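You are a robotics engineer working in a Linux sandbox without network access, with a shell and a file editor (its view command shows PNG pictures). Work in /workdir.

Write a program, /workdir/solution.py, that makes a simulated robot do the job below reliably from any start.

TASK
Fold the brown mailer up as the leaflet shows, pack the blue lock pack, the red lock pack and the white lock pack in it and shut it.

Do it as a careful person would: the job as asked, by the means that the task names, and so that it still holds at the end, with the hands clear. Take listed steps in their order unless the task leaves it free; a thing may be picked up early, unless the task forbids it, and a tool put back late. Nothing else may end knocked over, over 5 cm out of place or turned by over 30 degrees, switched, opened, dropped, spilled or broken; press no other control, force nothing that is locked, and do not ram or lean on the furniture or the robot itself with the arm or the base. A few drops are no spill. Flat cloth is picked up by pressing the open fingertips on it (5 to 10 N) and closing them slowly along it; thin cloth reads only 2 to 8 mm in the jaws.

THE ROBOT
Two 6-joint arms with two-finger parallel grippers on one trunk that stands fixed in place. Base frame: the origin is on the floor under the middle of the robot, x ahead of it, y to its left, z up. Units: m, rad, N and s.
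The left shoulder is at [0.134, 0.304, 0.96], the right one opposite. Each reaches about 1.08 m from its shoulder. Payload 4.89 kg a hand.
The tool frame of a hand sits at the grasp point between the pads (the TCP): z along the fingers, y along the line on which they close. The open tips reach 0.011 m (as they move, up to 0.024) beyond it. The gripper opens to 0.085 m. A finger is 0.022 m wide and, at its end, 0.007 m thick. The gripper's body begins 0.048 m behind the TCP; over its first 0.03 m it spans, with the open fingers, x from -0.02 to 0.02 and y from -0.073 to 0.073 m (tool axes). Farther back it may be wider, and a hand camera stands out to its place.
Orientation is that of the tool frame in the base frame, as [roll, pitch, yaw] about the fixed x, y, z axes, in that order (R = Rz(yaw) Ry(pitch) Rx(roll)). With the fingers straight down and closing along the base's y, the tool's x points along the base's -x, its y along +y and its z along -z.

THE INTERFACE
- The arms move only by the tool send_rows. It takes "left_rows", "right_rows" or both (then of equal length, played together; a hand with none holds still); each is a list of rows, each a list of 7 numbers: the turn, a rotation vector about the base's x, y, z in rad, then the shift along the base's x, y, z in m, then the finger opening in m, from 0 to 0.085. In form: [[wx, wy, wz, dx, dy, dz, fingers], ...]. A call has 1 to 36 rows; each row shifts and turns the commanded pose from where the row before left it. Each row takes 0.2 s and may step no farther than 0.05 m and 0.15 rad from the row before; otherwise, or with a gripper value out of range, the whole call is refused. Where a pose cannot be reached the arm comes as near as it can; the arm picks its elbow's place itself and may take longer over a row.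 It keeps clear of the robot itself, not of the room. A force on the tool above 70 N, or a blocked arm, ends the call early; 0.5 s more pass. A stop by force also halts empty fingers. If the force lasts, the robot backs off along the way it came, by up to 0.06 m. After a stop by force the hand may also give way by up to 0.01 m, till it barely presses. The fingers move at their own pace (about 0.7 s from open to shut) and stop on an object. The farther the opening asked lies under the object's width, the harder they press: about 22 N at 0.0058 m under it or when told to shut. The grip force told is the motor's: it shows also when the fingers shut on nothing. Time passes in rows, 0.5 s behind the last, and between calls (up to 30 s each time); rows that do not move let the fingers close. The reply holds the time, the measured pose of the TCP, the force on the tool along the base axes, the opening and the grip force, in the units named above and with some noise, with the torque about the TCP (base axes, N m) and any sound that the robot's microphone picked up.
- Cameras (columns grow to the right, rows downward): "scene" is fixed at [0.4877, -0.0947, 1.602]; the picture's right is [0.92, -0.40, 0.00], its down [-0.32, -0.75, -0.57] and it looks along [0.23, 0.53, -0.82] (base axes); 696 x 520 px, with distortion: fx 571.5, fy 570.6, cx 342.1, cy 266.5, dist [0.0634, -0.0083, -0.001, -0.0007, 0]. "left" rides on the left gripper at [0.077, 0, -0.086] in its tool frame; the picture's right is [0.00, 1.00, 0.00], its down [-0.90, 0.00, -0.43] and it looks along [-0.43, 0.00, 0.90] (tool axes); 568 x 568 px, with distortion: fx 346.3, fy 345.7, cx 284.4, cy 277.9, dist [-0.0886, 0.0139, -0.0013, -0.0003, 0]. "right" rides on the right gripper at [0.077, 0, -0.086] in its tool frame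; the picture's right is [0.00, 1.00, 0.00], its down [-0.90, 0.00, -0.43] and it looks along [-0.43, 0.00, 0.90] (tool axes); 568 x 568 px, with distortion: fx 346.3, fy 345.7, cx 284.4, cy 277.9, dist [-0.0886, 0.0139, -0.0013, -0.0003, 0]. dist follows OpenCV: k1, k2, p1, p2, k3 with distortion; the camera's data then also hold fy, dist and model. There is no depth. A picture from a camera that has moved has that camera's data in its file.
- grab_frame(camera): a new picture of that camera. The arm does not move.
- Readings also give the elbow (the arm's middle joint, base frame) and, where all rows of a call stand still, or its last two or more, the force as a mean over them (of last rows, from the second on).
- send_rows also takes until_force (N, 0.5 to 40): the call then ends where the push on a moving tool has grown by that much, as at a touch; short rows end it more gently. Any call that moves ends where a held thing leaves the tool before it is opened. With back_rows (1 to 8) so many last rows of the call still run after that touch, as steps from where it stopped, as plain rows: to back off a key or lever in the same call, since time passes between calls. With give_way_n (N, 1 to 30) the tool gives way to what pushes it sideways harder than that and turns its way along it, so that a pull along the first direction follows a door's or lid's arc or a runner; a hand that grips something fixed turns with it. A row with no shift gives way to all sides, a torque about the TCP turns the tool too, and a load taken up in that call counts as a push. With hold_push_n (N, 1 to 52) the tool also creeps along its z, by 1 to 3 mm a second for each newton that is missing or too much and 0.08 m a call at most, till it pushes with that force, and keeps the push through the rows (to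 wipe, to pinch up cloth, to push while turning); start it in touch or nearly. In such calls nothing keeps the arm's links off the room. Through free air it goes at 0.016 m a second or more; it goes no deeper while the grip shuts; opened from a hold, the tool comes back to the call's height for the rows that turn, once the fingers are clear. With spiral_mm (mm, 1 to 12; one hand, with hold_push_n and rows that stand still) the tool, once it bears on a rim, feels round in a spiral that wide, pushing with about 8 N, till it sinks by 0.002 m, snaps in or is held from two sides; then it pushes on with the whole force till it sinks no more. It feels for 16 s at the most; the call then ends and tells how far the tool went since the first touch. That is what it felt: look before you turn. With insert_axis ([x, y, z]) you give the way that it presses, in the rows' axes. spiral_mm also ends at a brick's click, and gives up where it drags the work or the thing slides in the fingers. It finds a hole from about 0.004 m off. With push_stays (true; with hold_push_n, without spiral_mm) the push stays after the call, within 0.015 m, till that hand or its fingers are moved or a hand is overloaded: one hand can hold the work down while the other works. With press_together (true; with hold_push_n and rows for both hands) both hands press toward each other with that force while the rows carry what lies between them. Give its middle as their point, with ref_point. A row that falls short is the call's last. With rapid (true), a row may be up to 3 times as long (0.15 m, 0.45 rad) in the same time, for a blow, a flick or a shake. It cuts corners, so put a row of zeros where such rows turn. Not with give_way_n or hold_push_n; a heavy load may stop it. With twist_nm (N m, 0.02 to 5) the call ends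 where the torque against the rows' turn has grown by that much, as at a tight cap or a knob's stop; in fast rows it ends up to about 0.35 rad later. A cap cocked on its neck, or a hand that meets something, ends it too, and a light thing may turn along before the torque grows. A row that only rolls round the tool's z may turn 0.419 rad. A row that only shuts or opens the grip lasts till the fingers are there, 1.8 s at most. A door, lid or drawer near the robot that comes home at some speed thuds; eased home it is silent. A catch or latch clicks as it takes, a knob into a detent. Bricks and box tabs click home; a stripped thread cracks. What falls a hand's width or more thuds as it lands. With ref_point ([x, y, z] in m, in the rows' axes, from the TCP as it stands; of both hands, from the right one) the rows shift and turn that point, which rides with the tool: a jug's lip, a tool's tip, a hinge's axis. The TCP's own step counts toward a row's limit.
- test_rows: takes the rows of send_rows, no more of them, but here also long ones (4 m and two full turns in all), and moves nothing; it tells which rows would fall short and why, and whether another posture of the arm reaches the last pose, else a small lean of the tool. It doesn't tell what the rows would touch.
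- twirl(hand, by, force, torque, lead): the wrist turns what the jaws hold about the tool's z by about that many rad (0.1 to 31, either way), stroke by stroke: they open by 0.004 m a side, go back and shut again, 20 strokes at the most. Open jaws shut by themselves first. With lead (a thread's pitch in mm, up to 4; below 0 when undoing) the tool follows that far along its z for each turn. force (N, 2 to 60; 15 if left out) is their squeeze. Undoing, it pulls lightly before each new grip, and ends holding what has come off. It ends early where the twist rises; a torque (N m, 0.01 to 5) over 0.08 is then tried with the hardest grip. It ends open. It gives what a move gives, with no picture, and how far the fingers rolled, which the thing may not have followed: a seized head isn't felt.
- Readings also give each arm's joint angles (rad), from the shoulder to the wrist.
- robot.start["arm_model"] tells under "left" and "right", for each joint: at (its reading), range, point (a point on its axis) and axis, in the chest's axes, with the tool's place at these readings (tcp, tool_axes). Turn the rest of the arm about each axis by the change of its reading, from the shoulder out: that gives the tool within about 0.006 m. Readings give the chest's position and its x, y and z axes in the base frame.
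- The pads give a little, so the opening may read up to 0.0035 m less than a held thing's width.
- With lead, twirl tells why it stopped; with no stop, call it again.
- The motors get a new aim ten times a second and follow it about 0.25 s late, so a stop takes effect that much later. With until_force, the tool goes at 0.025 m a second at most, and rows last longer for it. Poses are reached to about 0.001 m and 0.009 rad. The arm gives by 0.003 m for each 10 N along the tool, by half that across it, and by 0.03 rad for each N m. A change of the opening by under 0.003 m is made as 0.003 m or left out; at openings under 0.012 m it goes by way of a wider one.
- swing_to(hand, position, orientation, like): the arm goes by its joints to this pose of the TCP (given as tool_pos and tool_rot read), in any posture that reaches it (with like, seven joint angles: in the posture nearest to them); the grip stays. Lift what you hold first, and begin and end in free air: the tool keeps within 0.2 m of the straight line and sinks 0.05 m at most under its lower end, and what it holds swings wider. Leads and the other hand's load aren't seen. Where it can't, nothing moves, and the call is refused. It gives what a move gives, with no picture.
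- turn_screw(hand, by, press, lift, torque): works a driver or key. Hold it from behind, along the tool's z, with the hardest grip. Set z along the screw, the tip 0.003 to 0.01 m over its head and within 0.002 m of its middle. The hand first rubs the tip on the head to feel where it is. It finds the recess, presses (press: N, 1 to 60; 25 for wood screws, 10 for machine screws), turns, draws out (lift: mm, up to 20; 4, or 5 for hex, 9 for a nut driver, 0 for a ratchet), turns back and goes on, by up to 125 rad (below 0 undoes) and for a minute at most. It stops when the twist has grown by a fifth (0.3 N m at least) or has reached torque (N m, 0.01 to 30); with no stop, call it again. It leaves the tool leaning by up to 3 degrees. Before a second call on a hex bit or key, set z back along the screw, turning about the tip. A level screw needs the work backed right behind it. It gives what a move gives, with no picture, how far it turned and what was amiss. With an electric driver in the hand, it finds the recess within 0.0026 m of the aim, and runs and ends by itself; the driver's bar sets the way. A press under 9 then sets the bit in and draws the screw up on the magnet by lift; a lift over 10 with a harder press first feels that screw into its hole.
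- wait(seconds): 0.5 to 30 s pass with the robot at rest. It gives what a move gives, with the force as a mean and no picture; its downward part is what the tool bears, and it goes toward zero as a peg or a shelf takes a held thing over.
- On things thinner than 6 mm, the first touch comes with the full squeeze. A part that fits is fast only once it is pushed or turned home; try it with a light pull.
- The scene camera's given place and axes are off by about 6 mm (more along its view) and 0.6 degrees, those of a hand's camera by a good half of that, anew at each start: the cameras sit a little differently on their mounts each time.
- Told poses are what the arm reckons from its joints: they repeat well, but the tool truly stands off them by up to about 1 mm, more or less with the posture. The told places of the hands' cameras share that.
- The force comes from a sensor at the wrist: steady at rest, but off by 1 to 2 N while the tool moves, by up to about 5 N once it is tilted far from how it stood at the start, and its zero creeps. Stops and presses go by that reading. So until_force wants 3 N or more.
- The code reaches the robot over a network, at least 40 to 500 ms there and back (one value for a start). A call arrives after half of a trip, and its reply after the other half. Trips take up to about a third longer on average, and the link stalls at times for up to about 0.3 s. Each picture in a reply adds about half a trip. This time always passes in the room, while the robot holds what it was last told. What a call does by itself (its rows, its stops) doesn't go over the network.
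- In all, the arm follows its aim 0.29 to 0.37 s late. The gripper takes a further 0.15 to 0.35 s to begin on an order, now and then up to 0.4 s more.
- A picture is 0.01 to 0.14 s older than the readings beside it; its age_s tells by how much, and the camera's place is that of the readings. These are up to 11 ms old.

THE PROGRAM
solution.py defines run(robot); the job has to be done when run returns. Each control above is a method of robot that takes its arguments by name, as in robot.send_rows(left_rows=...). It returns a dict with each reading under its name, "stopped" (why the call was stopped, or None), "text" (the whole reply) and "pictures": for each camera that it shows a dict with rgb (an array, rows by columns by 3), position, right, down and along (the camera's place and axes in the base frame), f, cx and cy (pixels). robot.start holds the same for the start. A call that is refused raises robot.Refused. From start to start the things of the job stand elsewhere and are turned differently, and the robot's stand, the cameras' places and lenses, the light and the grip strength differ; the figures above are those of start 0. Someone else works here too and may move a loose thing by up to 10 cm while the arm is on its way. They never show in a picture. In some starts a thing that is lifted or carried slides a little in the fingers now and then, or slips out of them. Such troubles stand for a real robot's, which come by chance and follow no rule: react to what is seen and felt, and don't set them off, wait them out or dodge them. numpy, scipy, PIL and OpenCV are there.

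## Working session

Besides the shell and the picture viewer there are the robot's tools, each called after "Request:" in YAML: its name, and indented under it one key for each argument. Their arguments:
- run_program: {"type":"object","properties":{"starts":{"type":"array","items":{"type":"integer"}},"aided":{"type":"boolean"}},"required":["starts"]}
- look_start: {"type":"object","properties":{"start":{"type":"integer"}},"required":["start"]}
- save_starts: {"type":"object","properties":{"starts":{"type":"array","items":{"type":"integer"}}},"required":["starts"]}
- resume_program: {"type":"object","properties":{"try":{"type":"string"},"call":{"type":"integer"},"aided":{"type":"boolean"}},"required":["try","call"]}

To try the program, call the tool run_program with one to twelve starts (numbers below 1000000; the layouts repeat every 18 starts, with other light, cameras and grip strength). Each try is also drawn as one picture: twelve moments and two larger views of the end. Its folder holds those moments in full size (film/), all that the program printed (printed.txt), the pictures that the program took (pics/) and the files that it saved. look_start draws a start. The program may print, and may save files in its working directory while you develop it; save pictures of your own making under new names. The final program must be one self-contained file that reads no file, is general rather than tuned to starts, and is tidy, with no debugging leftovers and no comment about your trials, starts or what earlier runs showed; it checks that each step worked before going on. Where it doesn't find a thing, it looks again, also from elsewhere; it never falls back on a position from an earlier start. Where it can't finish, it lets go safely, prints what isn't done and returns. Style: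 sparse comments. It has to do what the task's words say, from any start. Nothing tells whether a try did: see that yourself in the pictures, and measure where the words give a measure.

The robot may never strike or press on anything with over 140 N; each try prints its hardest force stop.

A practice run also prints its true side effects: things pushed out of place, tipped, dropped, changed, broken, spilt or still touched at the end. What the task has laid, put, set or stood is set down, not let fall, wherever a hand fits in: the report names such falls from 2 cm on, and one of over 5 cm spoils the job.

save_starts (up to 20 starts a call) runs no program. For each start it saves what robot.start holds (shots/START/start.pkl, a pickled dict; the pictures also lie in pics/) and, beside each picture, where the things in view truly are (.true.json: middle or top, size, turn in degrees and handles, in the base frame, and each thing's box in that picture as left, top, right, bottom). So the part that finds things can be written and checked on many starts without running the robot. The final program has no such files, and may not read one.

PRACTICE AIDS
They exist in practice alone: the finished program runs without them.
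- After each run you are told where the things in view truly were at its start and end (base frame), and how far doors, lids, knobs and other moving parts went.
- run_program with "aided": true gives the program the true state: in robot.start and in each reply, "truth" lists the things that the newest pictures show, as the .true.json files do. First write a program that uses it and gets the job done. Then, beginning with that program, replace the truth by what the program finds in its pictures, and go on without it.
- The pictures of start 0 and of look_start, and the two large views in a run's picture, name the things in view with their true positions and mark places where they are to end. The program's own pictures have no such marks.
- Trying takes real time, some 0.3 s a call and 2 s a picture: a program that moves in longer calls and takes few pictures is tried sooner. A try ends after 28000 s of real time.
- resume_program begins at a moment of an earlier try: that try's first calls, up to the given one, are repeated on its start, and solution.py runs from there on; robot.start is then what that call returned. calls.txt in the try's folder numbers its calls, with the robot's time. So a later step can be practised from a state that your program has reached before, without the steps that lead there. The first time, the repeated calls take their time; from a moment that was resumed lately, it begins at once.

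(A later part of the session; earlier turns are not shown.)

View /tmp/a.png

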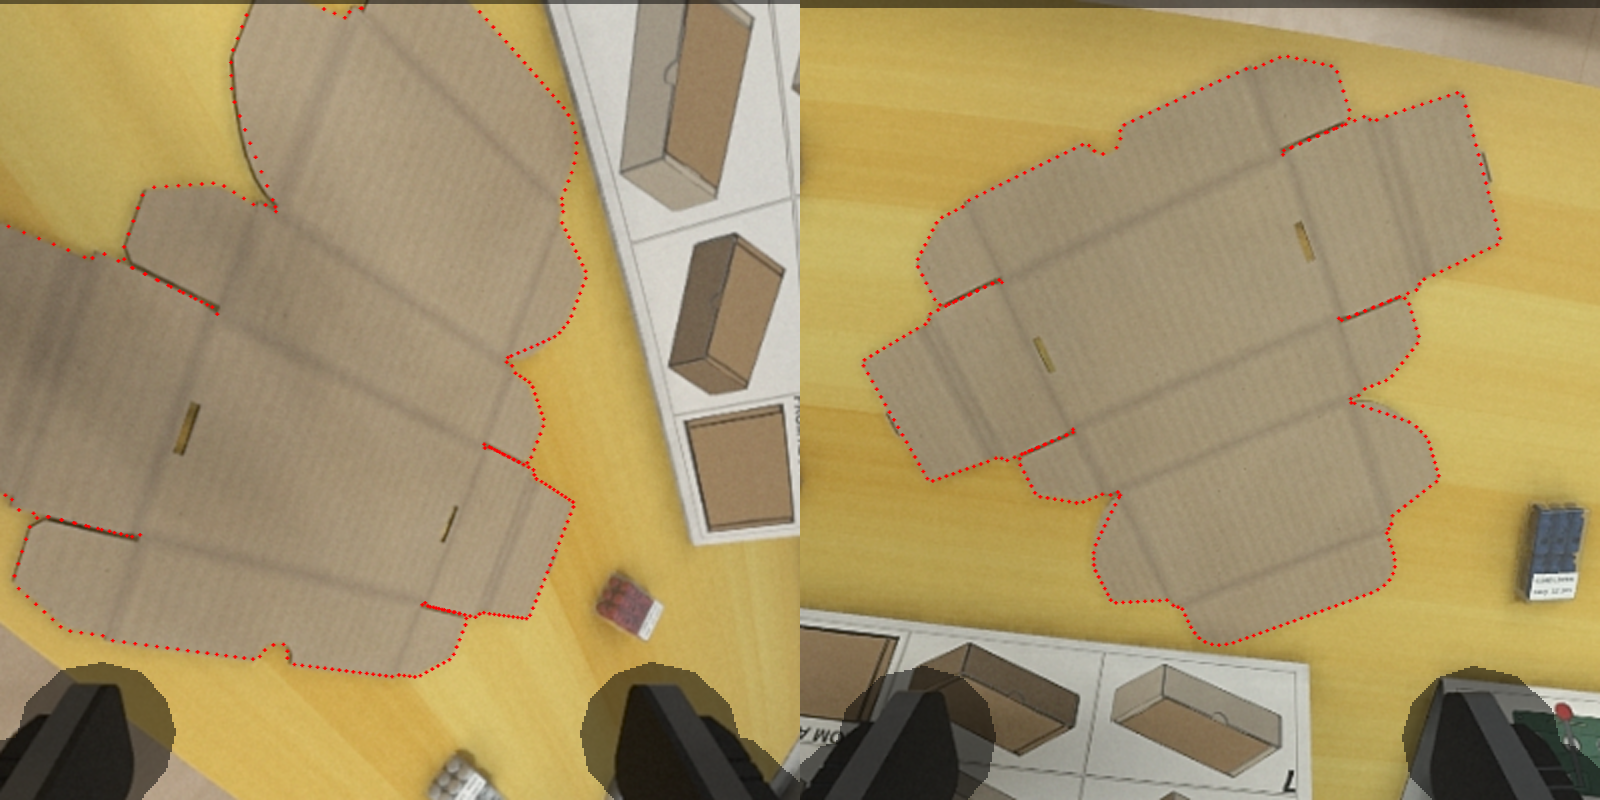

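```bash
cd /workdir; ls dev; wc -l dev/*.py
```

```text
aid.py
base.py
blank.png
chk.py
core.py
core_old.py
dbg.py
dry.py
e1.py
e2.py
e3.py
e4.py
e5.py
e6.py
e7.py
fit.py
grip.png
job.py
kin.py
lay.png
leaf.png
m0.png
m1.png
m2.png
mk.sh
model.py
mont.py
mounts.pkl
off.py
ops.py
ops2.py
ortho.png
poses.py
r_aided.py
recs.py
rep.py
res.sh
s1.py
s2.py
s3.py
s4.py
s5.py
see.py
sub.py
t1.py
t2.py
t3.py
t4.py
t5.py
t6.py
t7.py
top.png
vis0.py
   140 dev/aid.py
    98 dev/base.py
    46 dev/chk.py
   308 dev/core.py
   246 dev/core_old.py
    28 dev/dbg.py
    61 dev/dry.py
    17 dev/e1.py
    21 dev/e2.py
    23 dev/e3.py
    20 dev/e4.py
    27 dev/e5.py
    24 dev/e6.py
    24 dev/e7.py
   138 dev/fit.py
   570 dev/job.py
    21 dev/kin.py
    72 dev/model.py
     9 dev/mont.py
    18 dev/off.py
   151 dev/ops.py
    84 dev/ops2.py
   133 dev/poses.py
     4 dev/r_aided.py
    30 dev/recs.py
    17 dev/rep.py
     4 dev/s1.py
     8 dev/s2.py
     4 dev/s3.py
     7 dev/s4.py
     4 dev/s5.py
   131 dev/see.py
     2 dev/sub.py
    29 dev/t1.py
    30 dev/t2.py
    21 dev/t3.py
    17 dev/t4.py
    15 dev/t5.py
    15 dev/t6.py
     8 dev/t7.py
    18 dev/vis0.py
  2643 total
```

```bash
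cd /workdir/dev; cat core.py model.py
```

```text
import itertools
import math
import re
from collections import Counter

import cv2
import numpy as np
from scipy.spatial.distance import cdist
from scipy.spatial.transform import Rotation

# Lengths are in mm and angles in degrees, except where the robot is spoken to.
HANDS = ('left', 'right')
HAND = {-1: 'left', 1: 'right'}
SIDE = {'left': -1, 'right': 1}
OTHER = {'left': 'right', 'right': 'left'}
ALONG_X, UP = np.array([1.0, 0.0, 0.0]), np.array([0.0, 0.0, 1.0])
OPEN = 85.0


class Trouble(Exception):
    pass


def vec(*a):
    return np.array(a, float)


def norm(v):
    return float(np.linalg.norm(v))


def dot(a, b):
    return np.einsum('...i,...i', a, b)


def unit(v):
    return v / np.maximum(np.linalg.norm(v, axis=-1, keepdims=True), 1e-9)


def sin(a):
    return math.sin(math.radians(a))


def cos(a):
    return math.cos(math.radians(a))


def heading(a):
    return vec(cos(a), sin(a), 0)


def bearing(v):
    return math.degrees(math.atan2(v[1], v[0]))


def wrap(a):
    return (a + 180) % 360 - 180


def arc(a, b, step=8):
    return np.linspace(a, b, max(1, math.ceil(abs(b - a) / step)) + 1)[1:]


def turn(axis, a):
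    """The rotation about a unit axis."""
    x, y, z = axis
    K = np.array([[0, -z, y], [z, 0, -x], [-y, x, 0]], float)
    return np.eye(3) + sin(a) * K + (1 - cos(a)) * K @ K


def tool(camera, lean_to=0.0, lean=0.0):
    """Fingers down with the camera towards one bearing, then leant so that the wrist goes towards another."""
    return turn(heading(lean_to + 90), lean) @ np.column_stack([heading(camera), heading(camera - 90), -UP])


def tool_angles(R):
    lean, lean_to = math.degrees(math.acos(np.clip(-R[2, 2], -1, 1))), bearing(-R[:, 2])
    return bearing(turn(heading(lean_to + 90), -lean) @ R[:, 0]), lean_to, lean


def tip_length(gap):
    return float(np.interp(gap, [0, 20, 40, 60, 75, 85], [24, 24.3, 22.6, 19, 14.8, 11]))


class Pose:
    """A hand's pose, given by the point midway between its fingertips."""

    def __init__(self, tip, R, gap):
        self.tip, self.R, self.gap = np.asarray(tip, float), R, float(gap)

    @property
    def tcp(self):
        return self.tip - self.R[:, 2] * tip_length(self.gap)

    def moved(self, d):
        return Pose(self.tip + d, self.R, self.gap)

    def back(self, d):
        return self.moved(-d * self.R[:, 2])

    def opened(self, gap):
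        return Pose(self.tip, self.R, gap)

    def spheres(self):
        """Centres and radii of balls that stand for the hand; the last is its camera."""
        g = self.gap / 2
        finger = ((g + 4, -9, 12), (g + 5, -28, 13), (g + 16, -50, 19), (50, -80, 22))
        s = np.array([(0, k * y, z, r) for k in (-1, 1) for y, z, r in finger]
                     + [(0, 0, -90, 28), (0, 0, -145, 42), (0, 0, -195, 42), (0, 0, -255, 55), (-44, 0, -122, 25), (82, 0, -120, 27)])
        return self.tip + s[:, :3] @ self.R.T, s[:, 3]

    def room(self, points):
        centres, radii = self.spheres()
        return (cdist(centres, points) - radii[:, None]).min(initial=100)


class Frame:
    """A frame that lies on the bench top."""

    def __init__(self, origin, yaw):
        self.o, self.yaw, self.R = np.asarray(origin, float), wrap(yaw), turn(UP, yaw)

    def at(self, *p):
        return self.o + np.asarray(p[0] if len(p) == 1 else (p + (0,))[:3], float) @ self.R.T

    def local(self, p):
        return (np.asarray(p, float) - self.o) @ self.R

    def pose(self, tip, R, gap):
        return Pose(self.at(tip), self.R @ R, gap)

    def sub(self, x, y, yaw=0.0):
        return Frame(self.at(x, y), self.yaw + yaw)

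    def towards(self, goal, step=12.0, pivot=0.0):
        """Frames from this one to the goal, with the point at y = pivot going straight."""
        a, b, change = self.at(0, pivot), goal.at(0, pivot), wrap(goal.yaw - self.yaw)
        n = max(2, math.ceil(abs(change) / 4), math.ceil(norm(b - a) / step))
        return [Frame(a + (b - a) * t, self.yaw + change * t).sub(0, -pivot) for t in np.linspace(0, 1, n + 1)]


class Rig:
    """The two arms."""

    def __init__(self, robot):
        self.robot, self.last = robot, robot.start
        chest, axes = np.array(self.last['chest position']), np.array(self.last['chest axes'])
        self.base = {h: 1000 * (chest + np.array(self.last['arm_model'][h]['point'][0]) @ axes) for h in HANDS}
        self.aim = {h: self.measured(h) for h in HANDS}
        self.bench, self.keep_off, self.carrying, self.clicks = 0.0, np.zeros((0, 3)), None, 0

    def gap(self, h):
        return 1000 * self.last[h + '_finger_gap']

    def force(self, h):
        return np.array(self.last.get(h + '_mean force', self.last[h + '_ft_force']))

    def measured(self, h, gap=None):
        R = Rotation.from_euler('xyz', self.last[h + '_tool_rot']).as_matrix()
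        gap = min(OPEN, max(0.0, self.gap(h))) if gap is None else gap
        return Pose(1000 * np.array(self.last[h + '_tool_pos']) + R[:, 2] * tip_length(gap), R, gap)

    def home(self, h, point):
        return bearing(self.base[h] - point)

    def note(self, reply):
        self.last = reply
        self.clicks += len(re.findall(r'heard:[^\n]*click', reply['text']))

    def wait(self, seconds):
        self.note(self.robot.wait(seconds=seconds))

    def joints(self, h, pose):
        """Joint angles (rad) with the elbow up and the arm's corner points, or None out of reach."""
        s, z = SIDE[h], pose.R[:, 2]
        wrist = pose.tcp - 242 * z - self.base[h]
        far = math.hypot(wrist[0], wrist[1])
        if far < 170:
            return None
        swing = math.atan2(wrist[1], wrist[0]) - s * math.asin(134 / far)
        out, across = vec(math.cos(swing), math.sin(swing), 0), s * vec(-math.sin(swing), math.cos(swing), 0)
        pitch = math.atan2(z @ out, -z[2])
        link = out * math.cos(pitch) + UP * math.sin(pitch)
        knee = wrist - 100 * link
        c = ((knee @ out) ** 2 + knee[2] ** 2 - 425 ** 2 - 392 ** 2) / (2 * 425 * 392)
        if abs(c) > 0.995:
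            return None
        q3 = math.acos(c)
        q2 = math.atan2(knee @ out, knee[2]) - math.atan2(392 * math.sin(q3), 425 + 392 * c)
        q6 = s * math.atan2(link @ pose.R[:, 1], -link @ pose.R[:, 0])
        q = vec(s * swing, q2, q3, q2 + q3 + pitch, math.acos(np.clip(z @ across, -1, 1)), q6)
        elbow = 425 * (out * math.sin(q2) + UP * math.cos(q2))
        return q, self.base[h] + np.array([elbow, knee - 134 * across, knee, wrist])

    def ease(self, h, *poses):
        """How far (rad) the joints keep from their limits and from a stretched arm or wrist; negative out of reach."""
        worst, before = 1.0, None
        for pose in poses:
            found = self.joints(h, pose)
            if found is None:
                return -1.0
            q = found[0]
            jump = before is not None and abs(q[5] - before) > math.pi
            worst, before = min(worst, q[2] - 0.2, 2.8 - q[2], q[3] + 1.05, 4.65 - q[3], q[4] - 0.1, 2.9 - q[4], 2.98 - abs(q[5]), 1 - 2 * jump), q[5]
        return worst

    def move(self, h, *poses, step=45.0, swing=8.0, rest=0, **options):
        """Goes through the poses in straight lines and tells why it was stopped, if it was."""
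        rows, reached, a = [], [], self.aim[h]
        for b in poses:
            w = Rotation.from_matrix(b.R @ a.R.T).as_rotvec()
            n = max(1, math.ceil(max(norm(b.tip - a.tip), norm(b.tcp - a.tcp)) / step - 1e-6), math.ceil(math.degrees(norm(w)) / swing - 1e-6))
            before = a
            for i in range(1, n + 1):
                now = Pose(a.tip + (b.tip - a.tip) * i / n, Rotation.from_rotvec(w * i / n).as_matrix() @ a.R, b.gap)
                shift = (b.tcp - a.tcp) / n if a.gap != b.gap else now.tcp - before.tcp
                rows.append([float(x) for x in (*(w / n), *(shift / 1000), b.gap / 1000)])
                reached.append(now)
                before = now
            a = b
        moving = len(rows)
        rows += [[0.0] * 6 + [a.gap / 1000]] * rest
        reached += [a] * rest
        for i in range(0, len(rows), 36):
            self.note(self.robot.send_rows(**{h + '_rows': rows[i:i + 36]}, **options))
            aim = self.aim[h] = reached[min(i + 36, len(rows)) - 1]
            stopped = self.last['stopped']
            if stopped:
                other = self.aim[OTHER[h]]
                self.aim = {k: self.measured(k, self.aim[k].gap) for k in HANDS}
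                if 'left the tool' not in stopped or self.carrying:
                    return stopped
                # Fingers that only press on the card are sometimes taken for a grip.
                if norm(other.tip - self.aim[OTHER[h]].tip) > 2:
                    self.move(OTHER[h], other, step=5)
                row = re.search(r'row (\d+)', stopped)
                todo = reached[min(i + (int(row[1]) if row else 1), moving - 1):moving]
                return self.move(h, *todo, step=step, swing=swing, rest=rest, **options)
            there = self.measured(h, aim.gap)
            if norm(there.tcp - aim.tcp) > 5 + norm(self.force(h)):
                self.aim[h] = there
                return 'out of reach'
        return None

    def go(self, h, *poses, **options):
        stopped = self.move(h, *poses, **options)
        if stopped:
            raise Trouble(f'the {h} hand was stopped: {stopped}')

    def route(self, h, a, b):
        """Poses from a to b that turn the camera the way round that the wrist allows."""
        ends = []
        for p in (a, b):
            camera, lean_to, lean = tool_angles(p.R)
            found, home = self.joints(h, p), self.home(h, p.tcp - 242 * p.R[:, 2])
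            ends.append((camera, -SIDE[h] * math.degrees(found[0][5]) if found else wrap(camera - home), heading(lean_to) * lean, home))
        (c0, n0, l0, h0), (c1, n1, l1, h1) = ends
        change = n1 - n0 + wrap(h1 - h0)
        change += wrap(c1 - c0 - change)
        n = max(1, math.ceil((abs(change) + norm(l1 - l0)) / 10), math.ceil(max(abs(change), norm(l1 - l0)) / 8), math.ceil(norm(b.tip - a.tip) / 40))
        way = []
        for t in np.arange(1, n + 1) / n:
            lean = l0 + (l1 - l0) * t
            way.append(Pose(a.tip + (b.tip - a.tip) * t, tool(c0 + change * t, bearing(lean), norm(lean)), b.gap))
        return way

    def body(self, h, pose):
        """Balls for the hand, its wrist and its forearm."""
        centres, radii = pose.spheres()
        found = self.joints(h, pose)
        if found is None:
            return centres, radii
        elbow, bend, knee, _ = found[1]
        arm = np.vstack([knee, np.linspace(bend, elbow, 6)])
        return np.vstack([centres, arm]), np.concatenate([radii, [58] * len(arm)])

    def clearance(self, h, pose):
        centres, radii = self.body(h, pose)
        if self.carrying == h:
            centres, radii = np.vstack([centres, pose.tip + np.outer([-22, 22], pose.R[:, 0])]), np.append(radii, [18, 18])
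        others, sizes = self.body(OTHER[h], self.aim[OTHER[h]])
        points, sizes = np.vstack([others, self.keep_off]), np.concatenate([sizes, np.zeros(len(self.keep_off))])
        return (cdist(centres, points) - radii[:, None] - sizes).min()

    def travel(self, h, goal):
        """Goes through free air: straight if that is clear of the work and the other hand, else over or round."""
        a = self.aim[h]
        if norm(goal.tip - a.tip) < 3 and np.allclose(goal.R, a.R, atol=0.02) and goal.gap == a.gap:
            return
        ends, ways = [(p.tip, self.clearance(h, p) - 3) for p in (a, goal)], []

        def spare(pose):
            return self.clearance(h, pose) - min(26, *(room + 0.2 * norm(pose.tip - end) for end, room in ends))

        for height, back in ((0, 0), (120, 0), (170, 0), (0, 120), (225, 0), (170, 120), (225, 120), (280, 60), (225, 220)):
            via = [p.moved(UP * max(0, self.bench + height - p.tip[2]) + heading(self.home(h, goal.tip)) * back) for p in (a, goal)]
            stops = [a] + (via if height or back else []) + [goal]
            way = [p for u, v in zip(stops, stops[1:]) for p in self.route(h, u, v)]
            ways.append((min(0, *map(spare, way)) + 300 * min(0, self.ease(h, *way) - min(0, self.ease(h, a), self.ease(h, goal))), way))
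            if ways[-1][0] == 0:
                break
        way = max(ways, key=lambda w: w[0])[1]
        if min(self.clearance(h, p) for p in way) < min(0, *(room for _, room in ends)) - 2:
            raise Trouble(f'the {h} hand has no free way')
        stopped = self.move(h, *way, swing=8.5, rest=2)
        if stopped and (stopped != 'out of reach' or norm(self.aim[h].tip - goal.tip) > 30):
            raise Trouble(f'the {h} hand was stopped on its way: {stopped}')
        self.aim[h] = self.measured(h, goal.gap)


BOARD = 3.0
WALL_Y, SIDE_X, EAR_X, WING_X, LID_Y, TUCK_Y = 46.4, 88.3, 85.0, 77.0, 93.4, 182.9


def blank_panels():
    """The flat blank: for each panel its parent, a point of its crease, the way it leaves the crease, its outline."""
    def both_halves(half):
        return half + [(-x, y) for x, y in half[::-1]]

    corner = [(52.5 + 20 * cos(a), 203 + 20 * sin(a)) for a in (0, 30, 60, 90)]
    panels = {
        'base': (None, (0, 0), (0, 0), both_halves([(SIDE_X, -WALL_Y), (SIDE_X, WALL_Y)])),
        'front': ('base', (0, -WALL_Y), (0, -1), both_halves([(EAR_X, -WALL_Y), (EAR_X, -92.5), (10, -92.5), (7, -85.4), (1, -82.5)])),
        'back': ('base', (0, WALL_Y), (0, 1), both_halves([(EAR_X, WALL_Y), (EAR_X, LID_Y)])),
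        'lid': ('back', (0, LID_Y), (0, 1), both_halves([(WING_X, LID_Y), (WING_X, TUCK_Y)])),
        'tuck': ('lid', (0, TUCK_Y), (0, 1), both_halves([(72.5, TUCK_Y)] + corner)),
    }
    ear = [(EAR_X, 48.5), (123.5, 48.5), (126.5, 51.5), (126.5, 76), (103, 91), (EAR_X, 91)]
    for s in (-1, 1):
        for name, parent, x, outline in (
                ('front ear', 'front', EAR_X, [(a, -b) for a, b in ear]),
                ('back ear', 'back', EAR_X, ear),
                ('wing', 'lid', WING_X, [(WING_X, 96), (94, 110), (109, 123), (114.5, 135), (114.5, 163), (WING_X, 176)]),
                ('outer', 'base', SIDE_X, [(SIDE_X, -48), (135.4, -48), (135.4, 48), (SIDE_X, 48)]),
                ('top', ('outer', s), 135.4, [(135.4, -44), (142, -44), (142, 44), (135.4, 44)]),
                ('inner', ('top', s), 142, [(142, -44), (186, -41), (186, 41), (142, 44)])):
            panels[name, s] = (parent, (s * x, 0), (s, 0), [(s * a, b) for a, b in outline])
    return panels


PANELS = blank_panels()


def folded(angles):
    """For each panel the turn and shift that take it from the flat blank to where these crease angles put it."""
    placed = {}
    for name, (parent, crease, out, _) in PANELS.items():
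        if parent is None:
            placed[name] = np.eye(3), np.zeros(3)
            continue
        R, t = placed[parent]
        S, c = turn((out[1], -out[0], 0), angles.get(name, 0.0)), vec(*crease, BOARD / 2)
        placed[name] = R @ S, t + R @ (c - S @ c)
    return placed


def panel_points(outline, spacing=12):
    poly = np.array(outline, np.float32)
    xs, ys = (np.linspace(a, b, 2 + int((b - a) / spacing)) for a, b in zip(poly.min(0), poly.max(0)))
    inside = [(x, y) for x in xs for y in ys if cv2.pointPolygonTest(poly, (float(x), float(y)), True) > -0.5]
    return np.array([(x, y, BOARD / 2) for x, y in inside + outline])


SURFACE = {name: panel_points(panel[3]) for name, panel in PANELS.items()}


def surface(M, angles):
    return M.at(np.vstack([SURFACE[name] @ R.T + t for name, (R, t) in folded(angles).items()]))


OPEN_TRAY = {**dict.fromkeys(PANELS, 90.0), 'lid': -24.0, 'tuck': 55.0}
PACK_LENGTH, PACK_WIDTH, PACK_HEIGHT = 66.0, 34.0, 22.0


class Pack(Frame):
    """A pack that lies along y, flat or on its side."""

    def __init__(self, origin, yaw, width=PACK_WIDTH):
        super().__init__(origin, yaw)
        self.width, self.height = width, PACK_WIDTH + PACK_HEIGHT - width
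```

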